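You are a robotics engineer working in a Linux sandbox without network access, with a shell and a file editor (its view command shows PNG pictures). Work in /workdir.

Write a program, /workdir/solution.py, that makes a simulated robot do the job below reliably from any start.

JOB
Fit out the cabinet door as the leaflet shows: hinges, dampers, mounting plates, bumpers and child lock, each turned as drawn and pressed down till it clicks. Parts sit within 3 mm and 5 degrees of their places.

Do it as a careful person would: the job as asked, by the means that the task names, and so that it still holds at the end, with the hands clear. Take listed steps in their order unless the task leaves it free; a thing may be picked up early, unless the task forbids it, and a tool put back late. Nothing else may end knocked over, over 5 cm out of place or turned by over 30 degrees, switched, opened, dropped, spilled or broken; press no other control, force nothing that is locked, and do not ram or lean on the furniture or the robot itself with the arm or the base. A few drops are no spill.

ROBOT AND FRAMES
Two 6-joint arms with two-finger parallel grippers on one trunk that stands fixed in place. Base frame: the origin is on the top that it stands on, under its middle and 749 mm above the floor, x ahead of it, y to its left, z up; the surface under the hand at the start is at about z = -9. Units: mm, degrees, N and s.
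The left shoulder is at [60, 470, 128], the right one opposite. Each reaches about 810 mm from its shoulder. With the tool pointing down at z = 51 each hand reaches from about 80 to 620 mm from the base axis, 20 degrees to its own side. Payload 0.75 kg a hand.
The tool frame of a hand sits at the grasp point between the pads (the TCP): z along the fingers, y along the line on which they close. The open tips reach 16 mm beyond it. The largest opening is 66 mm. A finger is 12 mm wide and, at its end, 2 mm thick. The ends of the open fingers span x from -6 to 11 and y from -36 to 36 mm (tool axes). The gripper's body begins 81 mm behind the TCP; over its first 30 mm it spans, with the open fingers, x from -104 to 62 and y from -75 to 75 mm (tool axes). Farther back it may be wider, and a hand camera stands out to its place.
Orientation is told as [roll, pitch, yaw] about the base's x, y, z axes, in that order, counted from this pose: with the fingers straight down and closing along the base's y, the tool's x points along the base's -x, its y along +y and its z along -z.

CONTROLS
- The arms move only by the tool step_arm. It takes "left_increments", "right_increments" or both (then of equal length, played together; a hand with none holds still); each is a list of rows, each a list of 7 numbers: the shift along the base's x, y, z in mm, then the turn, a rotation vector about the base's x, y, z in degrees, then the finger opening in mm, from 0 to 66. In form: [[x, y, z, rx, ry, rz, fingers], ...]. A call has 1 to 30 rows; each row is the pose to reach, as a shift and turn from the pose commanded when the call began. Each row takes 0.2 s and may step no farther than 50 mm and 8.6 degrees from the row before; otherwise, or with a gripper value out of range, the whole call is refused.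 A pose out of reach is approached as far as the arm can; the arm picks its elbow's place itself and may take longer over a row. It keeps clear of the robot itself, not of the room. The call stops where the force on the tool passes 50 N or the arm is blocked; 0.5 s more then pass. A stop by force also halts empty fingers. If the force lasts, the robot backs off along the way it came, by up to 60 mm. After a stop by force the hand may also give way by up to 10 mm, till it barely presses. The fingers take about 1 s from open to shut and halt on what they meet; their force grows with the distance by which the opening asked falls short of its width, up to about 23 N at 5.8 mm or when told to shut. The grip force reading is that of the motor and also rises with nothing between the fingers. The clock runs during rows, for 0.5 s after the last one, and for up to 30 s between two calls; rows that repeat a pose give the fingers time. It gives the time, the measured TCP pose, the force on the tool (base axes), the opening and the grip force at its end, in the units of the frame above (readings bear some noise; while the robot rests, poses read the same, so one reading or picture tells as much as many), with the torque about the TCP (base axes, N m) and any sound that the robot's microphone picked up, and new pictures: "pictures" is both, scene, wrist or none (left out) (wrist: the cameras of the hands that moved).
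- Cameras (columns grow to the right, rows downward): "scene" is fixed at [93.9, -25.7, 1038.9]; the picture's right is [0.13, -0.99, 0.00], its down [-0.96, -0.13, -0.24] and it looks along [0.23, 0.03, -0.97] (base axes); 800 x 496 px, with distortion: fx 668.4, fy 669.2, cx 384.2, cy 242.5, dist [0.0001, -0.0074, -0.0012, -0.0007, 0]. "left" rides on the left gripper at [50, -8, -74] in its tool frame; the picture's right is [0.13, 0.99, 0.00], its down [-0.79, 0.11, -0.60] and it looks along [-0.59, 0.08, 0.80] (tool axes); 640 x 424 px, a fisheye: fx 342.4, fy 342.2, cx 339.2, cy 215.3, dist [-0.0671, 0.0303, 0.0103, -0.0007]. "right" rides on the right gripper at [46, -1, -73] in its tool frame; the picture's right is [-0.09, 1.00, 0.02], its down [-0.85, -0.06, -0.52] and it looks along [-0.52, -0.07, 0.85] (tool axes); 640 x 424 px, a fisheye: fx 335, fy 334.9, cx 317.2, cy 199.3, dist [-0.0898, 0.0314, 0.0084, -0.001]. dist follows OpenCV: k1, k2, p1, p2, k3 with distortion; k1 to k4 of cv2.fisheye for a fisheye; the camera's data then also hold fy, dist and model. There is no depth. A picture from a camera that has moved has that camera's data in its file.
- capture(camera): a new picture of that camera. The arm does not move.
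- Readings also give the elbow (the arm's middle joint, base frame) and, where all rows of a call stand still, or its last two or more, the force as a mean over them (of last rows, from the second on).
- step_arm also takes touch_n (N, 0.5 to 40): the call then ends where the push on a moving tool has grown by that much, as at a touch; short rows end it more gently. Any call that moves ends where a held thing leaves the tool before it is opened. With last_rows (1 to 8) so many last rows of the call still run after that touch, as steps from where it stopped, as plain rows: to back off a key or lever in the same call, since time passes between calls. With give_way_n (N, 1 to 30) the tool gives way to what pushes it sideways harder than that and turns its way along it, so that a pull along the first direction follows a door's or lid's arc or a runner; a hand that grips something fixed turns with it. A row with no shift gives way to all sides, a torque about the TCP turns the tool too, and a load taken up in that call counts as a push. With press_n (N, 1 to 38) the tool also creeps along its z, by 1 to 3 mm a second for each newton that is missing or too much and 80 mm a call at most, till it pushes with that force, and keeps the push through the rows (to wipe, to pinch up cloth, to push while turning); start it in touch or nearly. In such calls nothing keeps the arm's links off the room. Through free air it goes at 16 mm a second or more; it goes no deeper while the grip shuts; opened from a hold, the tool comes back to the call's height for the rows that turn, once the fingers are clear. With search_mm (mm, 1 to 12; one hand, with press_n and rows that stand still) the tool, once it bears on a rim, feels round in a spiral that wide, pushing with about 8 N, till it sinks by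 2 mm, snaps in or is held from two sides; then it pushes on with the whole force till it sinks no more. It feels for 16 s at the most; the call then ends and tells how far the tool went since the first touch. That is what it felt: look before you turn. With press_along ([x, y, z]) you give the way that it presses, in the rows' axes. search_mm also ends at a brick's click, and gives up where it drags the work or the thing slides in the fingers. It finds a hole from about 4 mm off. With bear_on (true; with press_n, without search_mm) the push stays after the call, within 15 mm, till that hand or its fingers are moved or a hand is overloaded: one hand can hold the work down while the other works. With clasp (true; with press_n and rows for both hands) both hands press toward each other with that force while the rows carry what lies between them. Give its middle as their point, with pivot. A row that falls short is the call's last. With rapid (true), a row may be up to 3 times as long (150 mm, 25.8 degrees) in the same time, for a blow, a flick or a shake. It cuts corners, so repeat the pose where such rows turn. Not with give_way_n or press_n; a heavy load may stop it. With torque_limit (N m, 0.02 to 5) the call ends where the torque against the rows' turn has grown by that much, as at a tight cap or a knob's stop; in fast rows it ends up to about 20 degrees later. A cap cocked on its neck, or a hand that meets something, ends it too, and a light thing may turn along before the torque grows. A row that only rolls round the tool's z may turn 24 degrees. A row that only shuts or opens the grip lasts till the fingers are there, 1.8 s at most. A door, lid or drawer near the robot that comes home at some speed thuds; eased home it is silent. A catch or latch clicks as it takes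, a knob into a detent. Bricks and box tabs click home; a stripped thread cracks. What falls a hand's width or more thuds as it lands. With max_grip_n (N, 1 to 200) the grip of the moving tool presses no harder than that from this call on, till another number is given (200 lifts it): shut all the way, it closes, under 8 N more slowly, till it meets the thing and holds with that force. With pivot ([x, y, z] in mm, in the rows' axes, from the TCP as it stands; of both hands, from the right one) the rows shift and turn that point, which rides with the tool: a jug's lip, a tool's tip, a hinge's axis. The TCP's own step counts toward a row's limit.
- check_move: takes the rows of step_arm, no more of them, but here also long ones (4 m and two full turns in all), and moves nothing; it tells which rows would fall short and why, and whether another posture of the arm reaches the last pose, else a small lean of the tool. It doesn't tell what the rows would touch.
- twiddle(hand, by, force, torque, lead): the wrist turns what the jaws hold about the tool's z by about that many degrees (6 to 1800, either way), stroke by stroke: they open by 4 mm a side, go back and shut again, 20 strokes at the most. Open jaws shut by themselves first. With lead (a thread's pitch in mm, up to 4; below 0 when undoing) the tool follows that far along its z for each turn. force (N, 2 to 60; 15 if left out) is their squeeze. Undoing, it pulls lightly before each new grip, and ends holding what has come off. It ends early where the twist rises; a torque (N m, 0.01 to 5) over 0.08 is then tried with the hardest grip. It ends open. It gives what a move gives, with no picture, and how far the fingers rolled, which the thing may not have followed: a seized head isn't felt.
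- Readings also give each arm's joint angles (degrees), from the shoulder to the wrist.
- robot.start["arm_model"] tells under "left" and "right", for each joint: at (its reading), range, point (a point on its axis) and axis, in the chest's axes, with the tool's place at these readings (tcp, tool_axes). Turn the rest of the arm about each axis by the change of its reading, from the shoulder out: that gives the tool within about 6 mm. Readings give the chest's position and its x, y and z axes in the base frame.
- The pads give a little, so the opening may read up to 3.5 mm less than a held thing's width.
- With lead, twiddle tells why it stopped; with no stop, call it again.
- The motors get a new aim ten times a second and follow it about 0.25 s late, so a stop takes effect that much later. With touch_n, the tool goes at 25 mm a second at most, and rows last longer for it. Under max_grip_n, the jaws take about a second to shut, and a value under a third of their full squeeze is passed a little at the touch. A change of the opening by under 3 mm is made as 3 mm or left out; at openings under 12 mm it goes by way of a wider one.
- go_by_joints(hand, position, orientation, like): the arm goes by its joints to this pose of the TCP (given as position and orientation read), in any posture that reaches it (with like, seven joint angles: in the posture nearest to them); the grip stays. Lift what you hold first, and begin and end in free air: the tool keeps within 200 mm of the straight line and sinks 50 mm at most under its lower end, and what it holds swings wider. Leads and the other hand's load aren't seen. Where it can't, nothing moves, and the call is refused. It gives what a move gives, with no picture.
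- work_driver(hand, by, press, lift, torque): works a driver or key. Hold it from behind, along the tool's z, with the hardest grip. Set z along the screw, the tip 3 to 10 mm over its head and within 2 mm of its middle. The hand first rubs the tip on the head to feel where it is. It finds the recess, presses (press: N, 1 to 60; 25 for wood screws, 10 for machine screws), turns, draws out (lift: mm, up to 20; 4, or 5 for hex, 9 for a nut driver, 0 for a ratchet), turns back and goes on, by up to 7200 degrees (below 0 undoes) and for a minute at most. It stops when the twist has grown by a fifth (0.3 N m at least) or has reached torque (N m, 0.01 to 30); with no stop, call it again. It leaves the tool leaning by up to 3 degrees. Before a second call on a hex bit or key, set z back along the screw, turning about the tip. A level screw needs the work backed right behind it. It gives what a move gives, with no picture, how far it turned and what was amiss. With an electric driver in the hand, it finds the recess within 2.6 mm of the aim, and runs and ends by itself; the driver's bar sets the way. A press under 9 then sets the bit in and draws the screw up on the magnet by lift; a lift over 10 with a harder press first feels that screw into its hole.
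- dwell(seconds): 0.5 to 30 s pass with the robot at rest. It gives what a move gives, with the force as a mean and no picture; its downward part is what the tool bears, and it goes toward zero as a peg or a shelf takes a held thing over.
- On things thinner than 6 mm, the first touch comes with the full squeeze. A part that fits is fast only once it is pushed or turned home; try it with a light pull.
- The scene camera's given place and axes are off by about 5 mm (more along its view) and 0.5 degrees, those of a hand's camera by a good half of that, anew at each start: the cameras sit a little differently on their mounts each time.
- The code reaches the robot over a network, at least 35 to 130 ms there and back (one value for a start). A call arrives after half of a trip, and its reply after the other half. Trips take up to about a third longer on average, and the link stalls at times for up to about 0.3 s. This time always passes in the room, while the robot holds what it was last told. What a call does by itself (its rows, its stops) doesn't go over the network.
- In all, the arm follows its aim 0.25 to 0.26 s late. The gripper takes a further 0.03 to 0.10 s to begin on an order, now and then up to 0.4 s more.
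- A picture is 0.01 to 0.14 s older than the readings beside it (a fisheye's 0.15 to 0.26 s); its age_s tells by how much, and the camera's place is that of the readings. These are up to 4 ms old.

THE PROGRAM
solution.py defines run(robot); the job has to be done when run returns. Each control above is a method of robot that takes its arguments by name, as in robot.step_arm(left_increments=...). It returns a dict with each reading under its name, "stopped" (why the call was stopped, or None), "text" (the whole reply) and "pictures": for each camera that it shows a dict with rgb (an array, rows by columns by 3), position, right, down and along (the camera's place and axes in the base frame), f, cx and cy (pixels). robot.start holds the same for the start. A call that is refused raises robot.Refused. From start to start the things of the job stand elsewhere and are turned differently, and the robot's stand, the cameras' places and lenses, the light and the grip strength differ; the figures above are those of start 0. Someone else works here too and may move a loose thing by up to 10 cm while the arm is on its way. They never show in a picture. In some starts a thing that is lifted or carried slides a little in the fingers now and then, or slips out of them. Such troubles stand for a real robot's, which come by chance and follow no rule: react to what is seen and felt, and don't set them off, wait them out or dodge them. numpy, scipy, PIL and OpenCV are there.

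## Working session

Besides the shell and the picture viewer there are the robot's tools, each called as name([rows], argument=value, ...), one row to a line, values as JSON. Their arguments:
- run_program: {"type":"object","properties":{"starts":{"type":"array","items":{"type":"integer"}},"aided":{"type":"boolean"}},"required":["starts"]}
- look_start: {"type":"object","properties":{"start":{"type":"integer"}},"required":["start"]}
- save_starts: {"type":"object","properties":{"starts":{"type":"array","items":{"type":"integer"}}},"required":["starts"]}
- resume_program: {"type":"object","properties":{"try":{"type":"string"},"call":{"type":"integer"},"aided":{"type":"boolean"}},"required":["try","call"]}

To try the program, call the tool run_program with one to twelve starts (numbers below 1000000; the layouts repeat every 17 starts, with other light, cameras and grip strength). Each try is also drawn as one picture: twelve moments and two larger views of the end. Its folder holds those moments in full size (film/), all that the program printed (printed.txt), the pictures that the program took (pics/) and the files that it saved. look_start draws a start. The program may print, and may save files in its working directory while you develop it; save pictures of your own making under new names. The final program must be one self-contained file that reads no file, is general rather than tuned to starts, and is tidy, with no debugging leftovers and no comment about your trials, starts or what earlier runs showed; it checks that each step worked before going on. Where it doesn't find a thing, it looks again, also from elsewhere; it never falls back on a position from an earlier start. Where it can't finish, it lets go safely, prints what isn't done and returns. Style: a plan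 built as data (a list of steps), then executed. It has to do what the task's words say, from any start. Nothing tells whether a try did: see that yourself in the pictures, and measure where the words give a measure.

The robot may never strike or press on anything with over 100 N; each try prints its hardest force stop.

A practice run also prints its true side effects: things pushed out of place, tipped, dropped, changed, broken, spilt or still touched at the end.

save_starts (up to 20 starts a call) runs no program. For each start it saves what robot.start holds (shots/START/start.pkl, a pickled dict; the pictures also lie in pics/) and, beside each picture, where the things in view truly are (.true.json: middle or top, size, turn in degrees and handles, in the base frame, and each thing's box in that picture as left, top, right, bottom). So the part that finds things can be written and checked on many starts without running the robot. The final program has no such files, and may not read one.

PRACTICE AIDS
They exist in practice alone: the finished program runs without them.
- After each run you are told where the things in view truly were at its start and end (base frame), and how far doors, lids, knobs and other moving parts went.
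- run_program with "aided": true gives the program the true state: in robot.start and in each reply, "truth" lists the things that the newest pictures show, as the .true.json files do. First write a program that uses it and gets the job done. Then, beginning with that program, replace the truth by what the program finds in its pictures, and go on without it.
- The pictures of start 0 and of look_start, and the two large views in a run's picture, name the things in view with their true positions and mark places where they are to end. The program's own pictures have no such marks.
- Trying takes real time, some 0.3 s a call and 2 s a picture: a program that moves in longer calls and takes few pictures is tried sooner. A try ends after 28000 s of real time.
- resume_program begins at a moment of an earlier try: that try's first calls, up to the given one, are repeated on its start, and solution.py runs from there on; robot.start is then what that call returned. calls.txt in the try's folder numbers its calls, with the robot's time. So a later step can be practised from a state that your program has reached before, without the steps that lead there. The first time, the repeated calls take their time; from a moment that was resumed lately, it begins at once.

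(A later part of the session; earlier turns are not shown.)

```bash
cd /workdir && cat src/40_vision.py src/50_kinematics.py src/60_arm.py
```

```text
# ---------------------------------------------------------------- pictures

class View:
    """A fisheye picture with the camera's pose; screens are (shape, pose, margin) that block the sight."""

    def __init__(self, picture, side, joints, gap):
        self.side, self.joints, self.gap = side, joints, gap
        self.tool, self.camera, self.screens = np.eye(4), np.eye(4), []
        self.rgb = np.asarray(picture["rgb"])
        self.focal = np.array([picture["f"], picture["fy"]])
        self.middle = np.array([picture["cx"], picture["cy"]])
        self.distortion = np.r_[np.asarray(picture["dist"], float)[3::-1], 1]
        self.smooth = cv2.GaussianBlur(self.rgb.astype(np.float32), (0, 0), 0.7)
        self.grain = 0.3 + 1.5 * np.median(abs(self.rgb - self.smooth))
        self.field = self._lit_field()

    def _lit_field(self):
        """The pixels inside the lens's image circle."""
        _, labels = cv2.connectedComponents((self.smooth.max(2) < 12).astype(np.uint8))
        corners = labels[[0, 0, -1, -1], [0, -1, 0, -1]]
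        dark = np.isin(labels, corners[corners > 0]).astype(np.uint8)
        return cv2.dilate(dark, np.ones((21, 21), np.uint8)) == 0

    def varied(self, **changes):
        other = copy.copy(self)
        vars(other).update(changes)
        return other

    @property
    def eye(self):
        return self.camera[:3, 3]

    def project(self, points):
        local = (points - self.eye) @ self.camera[:3, :3]
        radius = np.maximum(np.hypot(local[..., 0], local[..., 1]), 1e-9)
        theta = np.minimum(np.arctan2(radius, local[..., 2]), 1.6)
        bent = theta * np.polyval(self.distortion, theta ** 2)
        return self.middle + self.focal * local[..., :2] * (bent / radius)[..., None]

    def rays(self, pixels):
        flat = (np.asarray(pixels, float) - self.middle) / self.focal
        bent = theta = np.maximum(np.linalg.norm(flat, axis=-1, keepdims=True), 1e-9)
        for _ in range(8):
            theta = bent / np.polyval(self.distortion, theta ** 2)
        return np.concatenate([flat / bent * np.sin(theta), np.cos(theta)], -1) @ self.camera[:3, :3].T

    def on_plane(self, pixels, height):
        rays = self.rays(pixels)
        return self.eye + rays * (height - self.eye[2]) / np.minimum(rays[..., 2:], -1e-3)

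    def sees(self, points, border=4):
        """Which points lie in the picture and behind no screen."""
        pixels = self.project(points).round().astype(int)
        size = np.array(self.field.shape[::-1])
        seen = ((pixels >= border) & (pixels < size - border)).all(1)
        seen[seen] = self.field[pixels[seen, 1], pixels[seen, 0]]
        for shape, T, margin in self.screens:
            back = inverse(T)
            seen[seen] = ~shape.hides(apply(back, points[seen]), apply(back, self.eye), margin)
        return seen

    def colours(self, pixels):
        """Colours at a two-dimensional array of pixel positions."""
        return cv2.remap(self.smooth, pixels.astype(np.float32), None, cv2.INTER_LINEAR,
                         borderMode=cv2.BORDER_REPLICATE)


class Trace:
    """The visible edges of a shape in one view, and the picture's edges beside them."""

    def __init__(self, shape, T, view, reach):
        self.view = view
        index, points, contour = shape.outline(apply(inverse(T), view.eye))
        seen = view.sees(apply(T, points))
        self.index, self.points, self.contour = index[seen], points[seen], contour[seen]
        self.pixels = view.project(apply(T, self.points))
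        along = view.project(apply(T, self.points + 0.1 * shape.tangents[self.index])) - self.pixels
        span = np.linalg.norm(along, axis=1) * 10 * shape.lengths[self.index]
        self.weights = np.minimum(span, 6) / 6 * np.where(self.contour | shape.flat[self.index], 1, 0.4)
        self.normals = unit(along)[:, ::-1] * (1, -1)
        if len(self.points) and reach:
            self._search(unit(along), int(reach))

    def _search(self, along, reach):
        """Finds the strongest edges on each sample's normal that run the way the model's does."""
        steps = np.arange(-reach - 2, reach + 3)
        line = self.pixels[:, None] + steps[:, None] * self.normals[:, None]
        before, centre, after = (self.view.colours(line + side * along[:, None]) for side in (-1.5, 0, 1.5))
        profile = (before + centre + after) / 3
        across = np.linalg.norm(profile[:, 2:] - profile[:, :-2], axis=2) / 2
        lengthwise = np.linalg.norm(after - before, axis=2)[:, 2:-2] / 3
        left, peak, right = across[:, :-2], across[:, 1:-1], across[:, 2:]
        floor = 0.025 * profile[:, 2:-2].mean(2) + 0.8 * self.view.grain
        strength = peak ** 2 / (peak ** 2 + floor ** 2 + 4 * lengthwise ** 2) * ((peak >= left) & (peak > right))
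        place = steps[2:-2] + np.clip(0.5 * (right - left) / np.maximum(2 * peak - left - right, 1e-6), -0.5, 0.5)
        best = np.argsort(-strength, axis=1)[:, :4]
        self.strengths = np.take_along_axis(strength, best, 1)
        self.places = np.take_along_axis(place, best, 1)

    def moved(self, T):
        """Pixels by which each sample has moved along its normal at another pose."""
        return ((self.view.project(apply(T, self.points)) - self.pixels) * self.normals).sum(1)

    def match(self, moved, width):
        """Distance to each sample's best edge, and how well that edge agrees (0 to 1)."""
        errors = self.places - moved[:, None]
        merits = self.strengths / (1 + (errors / width) ** 2) ** 2
        rows, best = np.arange(len(errors)), merits.argmax(1)
        return errors[rows, best], merits[rows, best]

    def jacobian(self, T):
        """Motion of the samples for a nudge of the pose."""
        places = apply(T, self.points)
        slope = np.stack([((self.view.project(places + 0.05 * axis) - self.pixels) * self.normals).sum(1) / 0.05
                          for axis in T[:3, :3].T], 1)
        return np.c_[slope, np.cross(self.points, slope)]


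@dataclass
class Fit:
    pose: np.ndarray
    score: float = 0.0        # share of the visible edges that the pictures confirm
    support: float = 0.0      # amount of confirmed edge
    merit: float = 0.0        # the same, beyond what chance would give
    information: np.ndarray = field(default_factory=lambda: np.zeros((6, 6)))


def fit_shape(shape, T, views, prior, reaches=(10, 6, 3, 2), anchor=None):
    """Moves a shape until its edges lie on those of the pictures; prior ties it to anchor."""
    anchor = T if anchor is None else anchor
    for reach in reaches:
        traces = [t for t in (Trace(shape, T, view, reach) for view in views) if len(t.points)]
        if not traces:
            return Fit(T)
        slopes = np.vstack([trace.jacobian(T) for trace in traces])
        weights = np.concatenate([trace.weights for trace in traces])
        for width in np.maximum(reach * np.array([1.0, 0.8, 0.6, 0.5]), 1.5):
            errors, merits = np.hstack([trace.match(trace.moved(T), width) for trace in traces])
            weighted = slopes.T * (weights * merits / (0.4 * width) ** 2)
            information = weighted @ slopes
            T = nudged(T, np.linalg.solve(information + prior, weighted @ errors - prior @ offset_of(T, anchor)))
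    support = weights @ np.concatenate([trace.match(trace.moved(T), 2.0)[1] for trace in traces])
    return Fit(T, support / (weights.sum() + 1), support, support - 0.35 * weights.sum(), information)


def swung(shape, T, view, span=40):
    """The pose, swung about the camera by up to span pixels to where its edges agree best."""
    trace = Trace(shape, T, view, 1.4 * span)
    if not len(trace.points):
        return T
    shifts = np.array(list(itertools.product(range(-span, span + 1, 3), repeat=2)))
    best = max(shifts, key=lambda shift: trace.weights @ trace.match(trace.normals @ shift, 4.0)[1])
    middle = trace.pixels.mean(0)
    rotation = cv2.Rodrigues(np.cross(view.rays(middle), view.rays(middle + best)))[0]
    return pose(rotation, view.eye - rotation @ view.eye) @ T


# ---------------------------------------------------------------- arm model and its calibration

SIDES = {"left": -1.0, "right": 1.0}
TOOL_DOWN = np.diag([-1.0, 1.0, -1.0])


def read_tool(reply, side):
    rotation = Rotation.from_euler("xyz", reply[side + "_orientation"], degrees=True).as_matrix()
    return pose(rotation @ TOOL_DOWN, reply[side + "_position"])


class Linkage:
    """The six joints of one arm (degrees), with the elbow up and the wrist bent downward."""

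    UPPER, FORE, HAND, SPAN, CRANK = 305.9, 300.0, 199.8, 600.2, 11.3
    LOW = np.array([-100, -45, 27, -125, 14, -168.0])
    HIGH = np.array([120, 66, 166, 125, 119, 168.0])

    def __init__(self, side):
        self.sign = SIDES[side]
        self.shoulder = np.array([60, -470 * self.sign, 128.0])

    def chain(self, q):
        """The tool's pose, and a point and the direction of each joint's axis."""
        waist = turn(Z, self.sign * q[0])
        elbow = self.shoulder + waist @ turn(Y, q[1] + self.CRANK)[:, 2] * self.UPPER
        forearm = waist @ turn(Y, q[1] + q[2]) @ turn(Z, self.sign * q[3])
        wrist = elbow + forearm[:, 2] * self.FORE
        hand = forearm @ turn(Y, q[4]) @ turn(Z, self.sign * q[5])
        points = [self.shoulder, self.shoulder, elbow, wrist, wrist, wrist]
        axes = [self.sign * Z, waist[:, 1], waist[:, 1], self.sign * forearm[:, 2], forearm[:, 1], self.sign * hand[:, 2]]
        return pose(hand, wrist + hand[:, 2] * self.HAND), np.array(points), np.array(axes)

    def tool(self, q):
        return self.chain(q)[0]

    def jacobian(self, q, point=(0, 0, 0)):
        """Millimetres and degrees that a point of the tool moves for a degree of each joint."""
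        T, points, axes = self.chain(q)
        return np.c_[np.radians(np.cross(axes, apply(T, point) - points)), axes].T

    def joints(self, T, longest=UPPER + FORE - 1e-6):
        """The posture for a pose of the tool, or for each of a stack of poses."""
        x, y, z = (T[..., :3, 3] - T[..., :3, 2] * self.HAND - self.shoulder).T
        reach = np.clip(np.sqrt(x * x + y * y + z * z), 50, longest)
        bend = np.arccos((reach ** 2 - self.UPPER ** 2 - self.FORE ** 2) / (2 * self.UPPER * self.FORE))
        lift = np.arccos((reach ** 2 + self.UPPER ** 2 - self.FORE ** 2) / (2 * self.UPPER * reach))
        waist, upper = np.arctan2(y, x), np.arctan2(np.hypot(x, y), z) - lift
        hand = Rotation.from_euler("ZY", np.stack([waist, upper + bend], -1)).inv().as_matrix() @ T[..., :3, :3]
        roll, spin = np.arctan2(hand[..., 1, 2], hand[..., 0, 2]), np.arctan2(hand[..., 2, 1], -hand[..., 2, 0])
        pitch = np.arccos(np.clip(hand[..., 2, 2], -1, 1))
        angles = np.stack([self.sign * waist, upper, bend, self.sign * roll, pitch, self.sign * spin], -1)
        return np.degrees(angles) + [0, -self.CRANK, self.CRANK, 0, 0, 0]

    def margin(self, q):
        """Degrees left to the nearest limit."""
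        return np.minimum(q - self.LOW, self.HIGH - q).min(-1)


@dataclass
class Sighting:
    """A slab's pose in a hand camera, measured at one posture and assumed scale."""
    side: str
    joints: np.ndarray
    slab: str
    relative: np.ndarray
    scale: float
    information: np.ndarray
    linear: tuple = None


class Calibration:
    """Least-squares estimate of the arms' errors, the things' scale and the slabs' places on the table."""

    def __init__(self, start):
        self.blocks, self.sightings = {}, []
        self.values, self.expected, self.spreads = np.zeros((3, 0))
        self.linkages = {side: Linkage(side) for side in SIDES}
        self.mounts = {}
        for side in SIDES:
            picture = start["pictures"][side]
            axes = Rotation.from_matrix(np.array([picture[k] for k in ("right", "down", "along")]).T).as_matrix()
            self.mounts[side] = inverse(read_tool(start, side)) @ pose(axes, picture["position"])
            self.declare(side + " joints", np.zeros(6), [1.5, 1.5, 1.5, 3, 3, 4])
            self.declare(side + " stand", np.zeros(5), [4, 4, 2, 0.006, 0.006])
            self.declare(side + " mount", np.zeros(6), [0.2, 0.2, 0.4, 0.002, 0.002, 0.001])
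        self.declare("table", [-5], [15])
        self.declare("scale", [1], [0.06])

    def declare(self, name, expected, spreads):
        self.blocks[name] = np.arange(len(expected)) + len(self.values)
        self.values = np.r_[self.values, expected]
        self.expected = np.r_[self.expected, expected]
        self.spreads = np.r_[self.spreads, spreads]

    def __getitem__(self, name):
        return self.values[self.blocks[name]]

    def stand(self, side):
        shoulder, error = self.linkages[side].shoulder, self[side + " stand"]
        return nudged(pose(None, shoulder), np.r_[error, 0]) @ pose(None, -shoulder)

    def tool(self, side, joints):
        """The tool's true pose at these joint readings."""
        return self.stand(side) @ self.linkages[side].tool(joints + self[side + " joints"])

    def joints(self, side, T):
        """The joint readings that put the tool truly at T."""
        return self.linkages[side].joints(inverse(self.stand(side)) @ T) - self[side + " joints"]

    def mount(self, side):
        return nudged(np.eye(4), self[side + " mount"]) @ self.mounts[side]

    def slab(self, name):
        x, y, yaw = self[name]
        return pose(turn(Z, yaw), (x, y, self["table"][0]))

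    def _error(self, sighting):
        camera = self.tool(sighting.side, sighting.joints) @ self.mount(sighting.side)
        seen = pose(sighting.relative[:3, :3], sighting.relative[:3, 3] * self["scale"][0] / sighting.scale)
        return offset_of(self.slab(sighting.slab), camera @ seen)

    def _linearise(self, sighting):
        names = [sighting.side + end for end in (" joints", " stand", " mount")] + ["table", "scale", sighting.slab]
        index = np.concatenate([self.blocks[name] for name in names])
        error, columns = self._error(sighting), []
        for i in index:
            self.values[i] += 1e-4
            columns.append((self._error(sighting) - error) / 1e-4)
            self.values[i] -= 1e-4
        slopes = np.array(columns).T
        sighting.linear = index, slopes, error - slopes @ self.values[index]

    def add(self, side, joints, slab, camera, fit, scale):
        noise = np.linalg.inv(stiffness(0.25, 0.08, inverse(fit.pose) @ camera))
        information = fit.information @ np.linalg.inv(np.eye(6) + noise @ fit.information)
        self.sightings.append(Sighting(side, joints, slab, inverse(camera) @ fit.pose, scale, information))
        early = sum(s.side == side for s in self.sightings) <= 12
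        for robust in (False, True, True):
            for sighting in self.sightings[0 if early else -1:]:
                self._linearise(sighting)
            self._solve(robust)

    def _solve(self, robust):
        matrix, vector = np.diag(self.spreads ** -2), self.expected * self.spreads ** -2
        for sighting in self.sightings:
            index, slopes, constant = sighting.linear
            error = slopes @ self.values[index] + constant
            weighted = slopes.T @ sighting.information / (1 + robust * (error @ sighting.information @ error) / 20)
            matrix[np.ix_(index, index)] += weighted @ slopes
            vector[index] -= weighted @ constant
        self.values = np.linalg.solve(matrix, vector)


# ---------------------------------------------------------------- moving an arm

class Trouble(Exception):
    """A step did not go as planned."""


class Arm:
    """One arm, moved by its true pose; its soft joints are led by their sag and friction."""

    GAINS = np.radians([43, 265, 227, 78, 37, 10.4]) * 1000      # N mm per degree

    def __init__(self, robot, side):
        self.robot, self.side, self.calibration = robot, side, None
        self.linkage = Linkage(side)
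        self.reply = robot.start
        self.aim = read_tool(robot.start, side)
        self.opening = 66.0
        self.load, self.grasp = None, None
        self.anchored, self.clicks = False, 0
        self.ways = np.ones(6)
        self.learnt = {1: np.zeros(6), -1: np.zeros(6)}

    @property
    def joints(self):
        return self.linkage.joints(read_tool(self.reply, self.side))

    @property
    def tool(self):
        return self.pose_at(self.joints)

    @property
    def gap(self):
        return self.reply[self.side + "_finger_gap"]

    @property
    def force(self):
        return np.array(self.reply[self.side + "_wrist_force"])

    def solve(self, T):
        return self.calibration.joints(self.side, T)

    def pose_at(self, q):
        return self.calibration.tool(self.side, q)

    def raised(self, q, height):
        """The posture with the tool that much higher, drawn in where the arm is too short for it."""
        T = shifted(self.linkage.tool(q), height * Z)
        return np.clip(self.linkage.joints(T, self.linkage.SPAN), self.linkage.LOW, self.linkage.HIGH)

    def anchor(self):
        """Makes the commanded pose known, by commanding one outright just above the present one."""
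        self.aim = shifted(read_tool(self.reply, self.side), 12 * Z)
        orientation = Rotation.from_matrix(self.aim[:3, :3] @ TOOL_DOWN).as_euler("xyz", degrees=True)
        self.reply = self.robot.go_by_joints(hand=self.side, position=self.aim[:3, 3].tolist(),
                                             orientation=orientation.tolist(),
                                             like=self.reply[self.side + "_joint angles"])
        self.anchored = True

    def settle(self):
        """Lets the arm's swinging die down."""
        for _ in range(5):
            before, self.reply = self.tool, self.robot.dwell(seconds=0.5)
            if apart(before, self.tool)[0] < 0.6:
                return

    def lead(self, q, ways):
        """Degrees by which each joint's command has to lead it while it moves that way."""
        T, points, axes = self.linkage.chain(q)
        weights = [(1, 8, points[1:3].mean(0)), (2, 10, points[2:4].mean(0)), (4, 8, apply(T, -110 * Z))]
        load = sum((np.arange(6) <= last) * weight * (np.cross(centre - points, -Z) * axes).sum(1) / 1000
                   for last, weight, centre in weights)
        sag = load * [0, 0.145, 0.145, 0.65, 0.55, 0]
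        friction = abs(load) * [0, 0.065, 0.05, 0, 0, 0] + [0.24, 0.2, 0.17, 0.06, 0.08, 0.2]
        return ways * friction - sag + np.where(ways > 0, self.learnt[1], self.learnt[-1])

    def send(self, aims, **options):
        """Commands a row for each of these joint aims."""
        poses = [self.linkage.tool(np.clip(q, self.linkage.LOW - 6, self.linkage.HIGH + 6)) for q in aims]
        for first in range(0, len(poses), 30):
            batch = poses[first:first + 30]
            rows = [np.r_[T[:3, 3] - self.aim[:3, 3], np.degrees(rotvec(T[:3, :3] @ self.aim[:3, :3].T)),
                          self.opening].tolist() for T in batch]
            self.reply = self.robot.step_arm(**{self.side + "_increments": rows}, **options)
            self.aim = batch[-1]
            self.clicks += any(line.startswith("heard") and "snap" in line for line in self.reply["text"].splitlines())
            if self.reply["stopped"]:
                self.aim, self.anchored = read_tool(self.reply, self.side), False
                raise Trouble(f"the {self.side} arm stopped: {self.reply['stopped']}")

    def between(self, start, end, mm=40, degrees=7):
        """Evenly spaced postures after start, up to end, in steps that a row may take."""
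        for count in itertools.count(1):
            steps = np.linspace(start, end, count + 1)
            poses = [self.linkage.tool(q) for q in steps]
            if all(np.less(apart(a, b), (mm, degrees)).all() for a, b in zip(poses, poses[1:])):
                return list(steps[1:])

    def follow(self, postures, mm=40, learn=False, **options):
        """Moves through these postures; what it misses the last one by can improve the lead."""
        aims, before = [self.linkage.joints(self.aim)], self.joints
        for q in postures:
            moving = abs(q - before) > 0.03
            self.ways = np.where(moving, np.sign(q - before), self.ways)
            aims += self.between(aims[-1], q + self.lead(q, self.ways), mm)
            before = q
        self.send(aims[1:] + aims[-1:] * learn, **options)
        for way, learnt in self.learnt.items():
            learnt += (learn & moving & (self.ways == way)) * 0.4 * np.clip(before - self.joints, -0.4, 0.4)

    def slide(self, T, mm=12, **options):
        """Moves the tool along a straight line."""
        start, step = self.tool, offset_of(T, self.tool)
        count = 1 + int(np.linalg.norm(step[:3]) / mm)
        self.follow([self.solve(nudged(start, step * (i + 1) / count)) for i in range(count)], 25, **options)

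    def creep(self, tools):
        """Moves through poses a few millimetres apart, getting more exact with each."""
        for T in tools:
            self.follow([self.solve(T)], 10, learn=True)

    def push(self, T, force=0.0, point=TIP):
        """Comes down to a pose, where a point of the tool is to push down with that force."""
        q = self.solve(T)
        rate = self.solve(shifted(T, -Z)) - q
        self.ways = np.where(abs(rate) > 0.02, np.sign(rate), self.ways)
        strain = np.degrees(-force * self.linkage.jacobian(q, point)[2]) / self.GAINS
        self.send(self.between(self.linkage.joints(self.aim), q + self.lead(q, self.ways) + strain, 3))

    def grip(self, opening, **options):
        self.opening = float(np.clip(opening, 0, 66))
        self.send([self.linkage.joints(self.aim)] * 3, **options)
```

```bash
cd /workdir && cat src/70_world.py src/72_calibrate.py src/74_survey.py
```

```text
# ---------------------------------------------------------------- the work place

@dataclass(eq=False)
class Thing:
    """Something on the table; the pose of an arm's load is in the tool frame."""
    kind: str
    shape: Shape
    pose: np.ndarray
    clicked: bool = False

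    @property
    def centre(self):
        return apply(self.pose, self.shape.centre)

    def gaps(self, cloud, far=25.0):
        """Distance to each of these balls, up to far."""
        local, gaps = (cloud[:, :3] - self.pose[:3, 3]) @ self.pose[:3, :3], np.full(len(cloud), far)
        near = (abs(local - self.shape.centre) - self.shape.half).max(1) - cloud[:, 3] < far
        if near.any():
            gaps[near] = np.minimum(self.shape.distance(local[near]) - cloud[near, 3], far)
        return gaps

    def hides(self, points, eye):
        back = inverse(self.pose)
        return self.shape.hides(apply(back, points), apply(back, eye), 0)


@functools.cache
def finger_screen(gap):
    return Shape(fingers(gap) + finger_roots(gap), spacing=30)


def placed(cloud, T):
    return np.c_[apply(T, cloud[:, :3]), cloud[:, 3]]


class World:
    """What is known of the table, and the ways of looking at it and of moving over it."""

    CRUISE = 122.0

    def __init__(self, robot):
        self.robot, self.working, self.stale = robot, None, False
        self.arms = [Arm(robot, side) for side in SIDES]
        self.forget()

    def forget(self):
        self.calibration = Calibration(self.robot.start)
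        for arm in self.arms:
            arm.calibration = self.calibration
        self.slabs, self.parts, self.searched = {}, [], []
        self.fixtures = [Thing("robot", Shape([rod((x, y, -20), (x, y, top), radius, "black")], spacing=500), np.eye(4))
                         for x, y, top, radius in ROBOT_COLUMNS]
        self.scale, self.shapes = 0.0, {}
        self.refresh()

    @property
    def table(self):
        return self.calibration["table"][0]

    @property
    def door(self):
        return next((slab for slab in self.slabs.values() if slab.kind == "door"), None)

    @property
    def things(self):
        return [*self.slabs.values(), *self.parts, *self.fixtures]

    def refresh(self):
        """Takes over the calibration's newest scale and places."""
        if abs(self.calibration["scale"][0] - self.scale) > 4e-4:
            self.scale = self.calibration["scale"][0]
            self.shapes = {kind: nominal_shape(kind).scaled(self.scale) for kind in MODELS}
        for name, slab in self.slabs.items():
            slab.shape, slab.pose = self.shapes[slab.kind], self.calibration.slab(name)

    def add_slab(self, kind, T):
        name = f"{kind} {len(self.calibration.blocks)}"
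        self.calibration.declare(name, [T[0, 3], T[1, 3], heading(T)], [60, 60, 20])
        self.slabs[name] = Thing(kind, self.shapes[kind], T)
        return name

    def name_of(self, slab):
        return next(name for name in self.slabs if self.slabs[name] is slab)

    def shift(self, slab, T):
        """Gives a slab a new pose, together with the parts on it."""
        for part in self.parts:
            if (abs(apply(inverse(slab.pose), part.centre)) < slab.shape.half)[:2].all():
                part.pose = T @ inverse(slab.pose) @ part.pose
        slab.pose = T

    @contextlib.contextmanager
    def without(self, part):
        self.parts.remove(part)
        try:
            yield
        finally:
            self.parts.append(part)

    def look(self, arm):
        arm.settle()
        picture = self.robot.capture(camera=arm.side)["pictures"][arm.side]
        view = self.posed(View(picture, arm.side, arm.joints, arm.gap))
        if arm.load:
            view.screens.append((arm.load.shape, view.tool @ arm.load.pose, 1.0))
        return view

    def posed(self, view):
        """The view, with its camera placed by the newest calibration."""
        view.tool = self.calibration.tool(view.side, view.joints)
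        view.camera = view.tool @ self.calibration.mount(view.side)
        view.screens = [(finger_screen(round(view.gap)), view.tool, 1.0)]
        return view

    def screened(self, view, *exposed):
        """The view with all the known things but these as screens."""
        things = [thing for thing in self.things if thing not in exposed]
        return view.varied(screens=view.screens + [(thing.shape, thing.pose, 0.3) for thing in things])

    def sight(self, view, name, fit):
        """Feeds a slab's fit to the calibration."""
        self.calibration.add(view.side, view.joints, name, view.camera, fit, self.scale)
        self.refresh()
        self.posed(view)

    def floor(self, places):
        """The height of the table or slab at each place."""
        heights = np.full(np.shape(places)[:-1], self.table)
        for slab in self.slabs.values():
            local = (np.asarray(places)[..., :2] - slab.pose[:2, 3]) @ slab.pose[:2, :2]
            for solid in slab.shape.solids:
                low, high = solid.points.min(0), solid.points.max(0)
                inside = ((local > low[:2]) & (local < high[:2])).all(-1)
                heights = np.maximum(heights, self.table + high[2] * inside)
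        return heights

    def gaps(self, cloud):
        """Distance from each ball of a cloud to the table and to all that stands on it."""
        return np.min([cloud[:, 2] - cloud[:, 3] - self.table] + [thing.gaps(cloud) for thing in self.things], axis=0)

    def clearance(self, cloud):
        return self.gaps(cloud).min()

    def nearest_arm(self, place):
        return min(self.arms, key=lambda arm: np.linalg.norm(arm.linkage.shoulder - place))

    def lacking(self):
        """The kinds of part, largest first, of which one is not accounted for."""
        known = [thing.kind for thing in self.things + [arm.load for arm in self.arms if arm.load]]
        return [kind for kind, count in COUNTS.items() if known.count(kind) < count]

    @staticmethod
    def cloud(arm):
        """The hand with its load, in the tool frame."""
        hand = hand_cloud(round(max(arm.gap, arm.opening)))
        return hand if arm.load is None else np.vstack([hand, placed(arm.load.shape.cloud, arm.load.pose)])

    def aloft(self, arm, q, height):
        """The posture, raised till all of the hand is that high over the table."""
        cloud = self.cloud(arm)
        for _ in range(4):
            lack = self.table + height - (apply(arm.pose_at(q), cloud[:, :3])[:, 2] - cloud[:, 3]).min()
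            q = arm.raised(q, lack) if lack > 2 else q
        return q

    def route(self, arm, goal, height, by_home):
        start, end = self.aloft(arm, arm.joints, height), self.aloft(arm, goal, height)
        stops = [start, end]
        if by_home:
            stops[1:1] = [np.r_[q[0], -15, 105, 0, 90, q[5]] for q in stops]
        across = [self.aloft(arm, q, height) for a, b in itertools.pairwise(stops) for q in arm.between(a, b, 38, 6.5)]
        climbs = []
        for low, high in ((arm.joints, start), (goal, end)):
            rise = arm.pose_at(high)[2, 3] - arm.pose_at(low)[2, 3]
            climbs.append([arm.raised(low, h) for h in np.arange(22, rise, 22)])
        return climbs[0] + [start], across, climbs[1][::-1] + [goal]

    def travel(self, arm, goal):
        """Moves to a posture over the tops of the things, once the other arm is out of the way."""
        if self.working not in (None, arm):
            self.park(self.working)
        self.working, cloud = arm, self.cloud(arm)

        def room(postures):
            return min(self.clearance(placed(cloud, arm.pose_at(q))) for q in postures)

        if apart(arm.tool, arm.pose_at(goal))[0] < 150 and room(arm.between(arm.joints, goal, 12, 5)) >= 22:
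            return arm.follow([goal], 30)
        for height, by_home in ((self.CRUISE, False), (self.CRUISE + 60, False), (self.CRUISE, True)):
            up, across, down = self.route(arm, goal, height, by_home)
            if room(across) >= min(12, room([up[-1], across[-1]]) - 3) and room(down) > -2:
                return arm.follow(up + across + down, 46)
        raise Trouble(f"the {arm.side} arm has no free way")

    def park(self, arm):
        self.travel(arm, np.array([-5.0, -15, 105, 0, 90, 0]))
        self.working = None


# ---------------------------------------------------------------- finding the door and calibrating on it

def fit_mount(calibration, views):
    """Corrects a hand camera's place on its bracket by where it sees the open fingers."""
    side, shape = views[0].side, Shape(fingers(views[0].gap))
    shape.lengths[shape.points[:, 2] < -38] = 0
    views = [view.varied(camera=calibration.mounts[side], screens=[]) for view in views]
    fits = [fit_shape(shape, pose(None, (x, y, 0)), views, stiffness(4, 0.4), (20, 12, 6, 3, 2), np.eye(4))
            for x in (-4, 0, 4) for y in (-4, 0, 4)]
    calibration.mounts[side] = inverse(max(fits, key=lambda fit: fit.score).pose) @ calibration.mounts[side]


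def door_guesses(world, view):
    """Poses that the door may have, by each blue patch of its label's size."""
    red, _, blue = np.log(view.smooth + 8).transpose(2, 0, 1)
    blueness = cv2.GaussianBlur(blue - red, (0, 0), 1.5)
    mask = cv2.morphologyEx(blueness, cv2.MORPH_TOPHAT, np.ones((71, 71))) > 0.3
    mask = cv2.morphologyEx((mask & (blueness > 0.1)).astype(np.uint8), cv2.MORPH_CLOSE, np.ones((5, 5)))
    for outline in cv2.findContours(mask, cv2.RETR_EXTERNAL, cv2.CHAIN_APPROX_NONE)[0]:
        points = view.on_plane(outline[:, 0], world.table + 16)[:, :2].astype(np.float32)
        centre, size, yaw = cv2.minAreaRect(points)
        if 52 < max(size) < 92 and 16 < min(size) < 36 and cv2.contourArea(points) > 0.65 * size[0] * size[1]:
            for flip in (0, 180):
                yield pose(turn(Z, yaw + flip + 90 * (size[1] > size[0])), (*centre, world.table)) @ pose(None, 2 * Y)


def spot_door(world, view):
    """The door's fit in one picture, from its label alone."""
    fits = [Fit(np.eye(4))]
    for T in door_guesses(world, view):
        for depth in (-0.08, 0, 0.08):
            guess = shifted(T, depth * (T[:3, 3] - view.eye))
            fits.append(fit_shape(world.shapes["door"], guess, [view], stiffness(25, 5), (24, 16, 10, 6, 3, 2), T))
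    return max(fits, key=lambda fit: fit.support)


def viewpoint(world, arm, target, distance, yaw, lean=0.0, roll=0.0, row=18.0):
    """The tool's pose to look at a target; yaw counts from the arm's own direction, row from the fingers'."""
    outward = target - arm.linkage.shoulder
    rotation = turn(Z, np.degrees(np.arctan2(outward[1], outward[0]))) @ turn(Y, -lean) @ turn(X, roll) @ turn(Z, yaw) @ TOOL_DOWN
    aim = world.calibration.mount(arm.side)[:3, 3] + distance * turn(Y, -row)[:, 2]
    return pose(rotation, target - rotation @ aim)


def resight(world, view):
    """Improves the calibration with each slab that shows well in a view."""
    for name, slab in world.slabs.items():
        views = [world.screened(view, slab)]
        if Trace(slab.shape, slab.pose, views[0], 2).weights.sum() > 60:
            fit = fit_shape(slab.shape, slab.pose, views, stiffness((1, 1, 0.2), (0.05, 0.05, 0.15)), (8, 5, 3))
            fit = fit_shape(slab.shape, fit.pose, views, stiffness(6, 1.5), (2, 2))
            if fit.score > 0.5:
                world.sight(view, name, fit)


def calibrate(world, arm):
    """Finds the door and learns the arm's errors by looking at it from many postures."""
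    stances = [(300, 0, 10, 0), (250, 80, 0, 0), (270, 100, 30, 20), (230, 20, 25, 30),
               (340, -20, 35, 0), (230, -30, 20, -30), (270, -110, 30, -15), (250, -75, 0, 0)]
    views = []

    def look(target, stance):
        for ahead in range(0, 120, 10):
            q = arm.solve(viewpoint(world, arm, target + ahead * X, *stance))
            q = world.aloft(arm, arm.raised(q, 0), world.CRUISE + 15)
            if world.clearance(placed(world.cloud(arm), arm.pose_at(q))) >= 25:
                break
        world.travel(arm, q)
        views.append(world.look(arm))
        return views[-1]

    places = [(320, 20, 0), (220, 0, 0), (420, 0, 0), (320, -200 * SIDES[arm.side], 0)]
    for target in [world.door.centre] + places if world.door else places:
        view = look(target, stances[0])
        fit_mount(world.calibration, views)
        fit = spot_door(world, world.posed(view))
        if fit.score > 0.6 and fit.support > 80:
            break
    else:
        raise Trouble("the door is not to be seen")
    name = world.name_of(world.door) if world.door else world.add_slab("door", fit.pose)
    for stance in stances[1:]:
        look(fit.pose[:3, 3], stance)
    fit_mount(world.calibration, views)
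    for view in map(world.posed, views):
        door = world.door
        guess = swung(door.shape, door.pose, view)
        fits = [spot_door(world, view), fit_shape(door.shape, guess, [view], stiffness(10, 3), (12, 8, 5, 3, 2))]
        fit = max((fit for fit in fits if apart(fit.pose, door.pose)[1] < 20), key=lambda fit: fit.support, default=None)
        if fit and fit.score > 0.55:
            world.sight(view, name, fit)
    return views


def overflight(world, arm):
    """Pictures from above of all of the table that the arm reaches."""
    rings = [(520, (70, 48, 26)), (425, (8, 32, 56, 80)), (320, (82, 54, 26, -2)), (215, (-4, 38, 80))]
    views = []
    if arm.load is None:
        arm.opening = 66.0
    for radius, bearings in rings:
        for bearing in bearings:
            facing = turn(Z, bearing * SIDES[arm.side])
            place = np.r_[(arm.linkage.shoulder + radius * facing[:, 0])[:2], world.table + 200]
            T = pose(facing @ turn(Y, 6) @ TOOL_DOWN, place)
            if world.clearance(placed(world.cloud(arm), T)) >= 25:
                world.travel(arm, arm.raised(arm.solve(T), 0))
                views.append(world.look(arm))
    return views


# ---------------------------------------------------------------- finding the boards and the leaflet

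class Chart:
    """A grid over the table; its rows run along y and its columns along x."""

    CELL = 2.0

    def __init__(self, low=(0, -620), high=(680, 620)):
        self.places = np.stack(np.meshgrid(*(np.arange(a, b, self.CELL) for a, b in zip(low, high))), -1)

    def points(self, heights):
        return np.dstack([self.places, heights * np.ones(self.places.shape[:2])])

    def over(self, thing, margin):
        """The cells on a thing's footprint."""
        local = apply(inverse(thing.pose), self.points(thing.centre[2])) - thing.shape.centre
        return (abs(local) - thing.shape.half).max(2) < margin

    def edges(self, views, height, feature):
        """The edges that the views agree on at one height, as vectors of twice their normal's angle."""
        points, total, count = self.points(height), 0, 0.5
        for view in views:
            seen = view.sees(points.reshape(-1, 3)).reshape(*points.shape[:2], 1)
            image = feature(np.log(view.colours(view.project(points)) + 8))
            slope = np.atleast_3d(cv2.Sobel(image, -1, 1, 0) + 1j * cv2.Sobel(image, -1, 0, 1))
            doubled = (slope ** 2).mean(2) / ((abs(slope) ** 2).mean(2) + 0.05)
            total, count = total + seen * np.dstack([doubled.real, doubled.imag]), count + seen
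        return (total / count).astype(np.float32)

    def match(self, edges, points, tangents, yaws):
        """The place and yaw at which an outline agrees best with the edges, and how well."""
        half = int(np.linalg.norm(points[:, :2], axis=1).max() / self.CELL) + 2
        padded, results = np.pad(edges, ((half, half), (half, half), (0, 0))), []
        for yaw in yaws:
            cells = ((points @ turn(Z, yaw).T)[:, :2] / self.CELL).round().astype(int) + half
            doubled = 2 * (np.arctan2(tangents[:, 1], tangents[:, 0]) + np.radians(yaw + 90))
            template = np.zeros((2 * half + 1, 2 * half + 1, 2), np.float32)
            template[cells[:, 1], cells[:, 0]] = np.c_[np.cos(doubled), np.sin(doubled)] / len(points)
            _, merit, _, (column, row) = cv2.minMaxLoc(cv2.matchTemplate(padded, template, cv2.TM_CCORR))
            results.append((merit, pose(turn(Z, yaw), (*self.places[row, column], 0))))
        return max(results, key=lambda result: result[0])


def find_leaflet(world, views):
    """The leaflet as a wedge that leans back from the long edge between paper and table, which the door may hide."""
    chart = Chart((world.door.centre[0], -400), (720, 400))
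    edges = chart.edges(views, world.table + 1, lambda image: image[..., 2] - image[..., 0])
    edges[chart.over(world.door, 8)] = 0
    line = np.arange(-195, 196, 3.0)[:, None] * Y
    _, T = chart.match(edges, line, np.tile(Y, (len(line), 1)), np.arange(-25, 25, 0.5))
    ends = [-225, 225, *apply(inverse(T) @ world.door.pose, world.door.shape.corners)[:, 1]]
    wedge = Solid([(x, y, z) for y in ends for x, z in ((-4, 0), (220, 0), (175, 270), (220, 270))], "white")
    return Thing("leaflet", Shape([wedge], spacing=500), shifted(T, world.table * Z))


def find_boards(world, views):
    """Adds the boards that show in the views and are not known yet."""
    chart, shape, top = Chart(), world.shapes[BOARDS[0]], BOARD_TOP * world.scale
    edges = chart.edges(views, world.table + top, lambda image: image)
    rim = (abs(shape.points[:, 2] - top) < 0.1) & ~shape.flat
    while kinds := set(BOARDS) - {slab.kind for slab in world.slabs.values()}:
        for slab in world.slabs.values():
            edges[chart.over(slab, 4)] = 0
        _, T = chart.match(edges, shape.points[rim], shape.tangents[rim], np.arange(0, 180, 1.5))
        T = shifted(T, world.table * Z)
        near = best_views(views, apply(T, shape.corners), 8)
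        fits = {(kind, flip): fit_shape(world.shapes[kind], T @ pose(turn(Z, flip)), near, stiffness((5, 5, 1), (0.2, 0.2, 3)), (6, 3, 2))
                for kind in sorted(kinds) for flip in (0, 180)}
        (kind, _), fit = max(fits.items(), key=lambda item: item[1].score)
        if fit.score < 0.45:
            return
        world.add_slab(kind, fit.pose)


def watch(world, slab, views):
    """A slab's fit in these views; if it is no longer where it was, it is sought nearby and its place is corrected."""
    shape, level = slab.shape, stiffness((5, 5, 0.02), (0.01, 0.01, 2))
    views = [world.screened(view, slab) for view in best_views(views, apply(slab.pose, shape.cloud[::9, :3]), 6)]
    still = fit_shape(shape, slab.pose, views, level, (4, 3, 2))
    if still.support - still.merit < 8:
        return still
    fits = [fit_shape(shape, slab.pose, views, level, (14, 8, 4, 2))]
    if fits[0].score < 0.62:
        chart = Chart(slab.centre[:2] - shape.radius - 120, slab.centre[:2] + shape.radius + 120)
        top = (DOOR_TOP if slab.kind == "door" else BOARD_TOP) * world.scale
        rim = abs(shape.points[:, 2] - top) < 0.1
        edges = chart.edges(views, world.table + top, lambda image: image)
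        for other in set(world.slabs.values()) - {slab}:
            edges[chart.over(other, 3)] = 0
        _, T = chart.match(edges, shape.points[rim], shape.tangents[rim], heading(slab.pose) + np.arange(-30, 31, 1.5))
        fits.append(fit_shape(shape, shifted(T, world.table * Z), views, level, (10, 6, 3, 2)))
    best = max(fits, key=lambda fit: fit.merit)
    note(slab.kind[0] + " %.2f/%d" % (still.score, still.merit))  #D
    if best.score > 0.55 and best.merit > max(1.2 * still.merit, 0) + 8:
        say("MOVED", slab.kind, offset_of(best.pose, slab.pose), "%.2f/%d" % (best.score, best.merit))  #D
        world.shift(slab, best.pose)
        return best
    return still


def best_views(views, points, count):
    """The views that show most of the points from nearest by."""
    merits = [view.sees(points).mean() / np.linalg.norm(view.eye - points.mean(0)) ** 2 for view in views]
    return [views[i] for i in np.argsort(merits)[::-1][:count] if merits[i] > 0]
```

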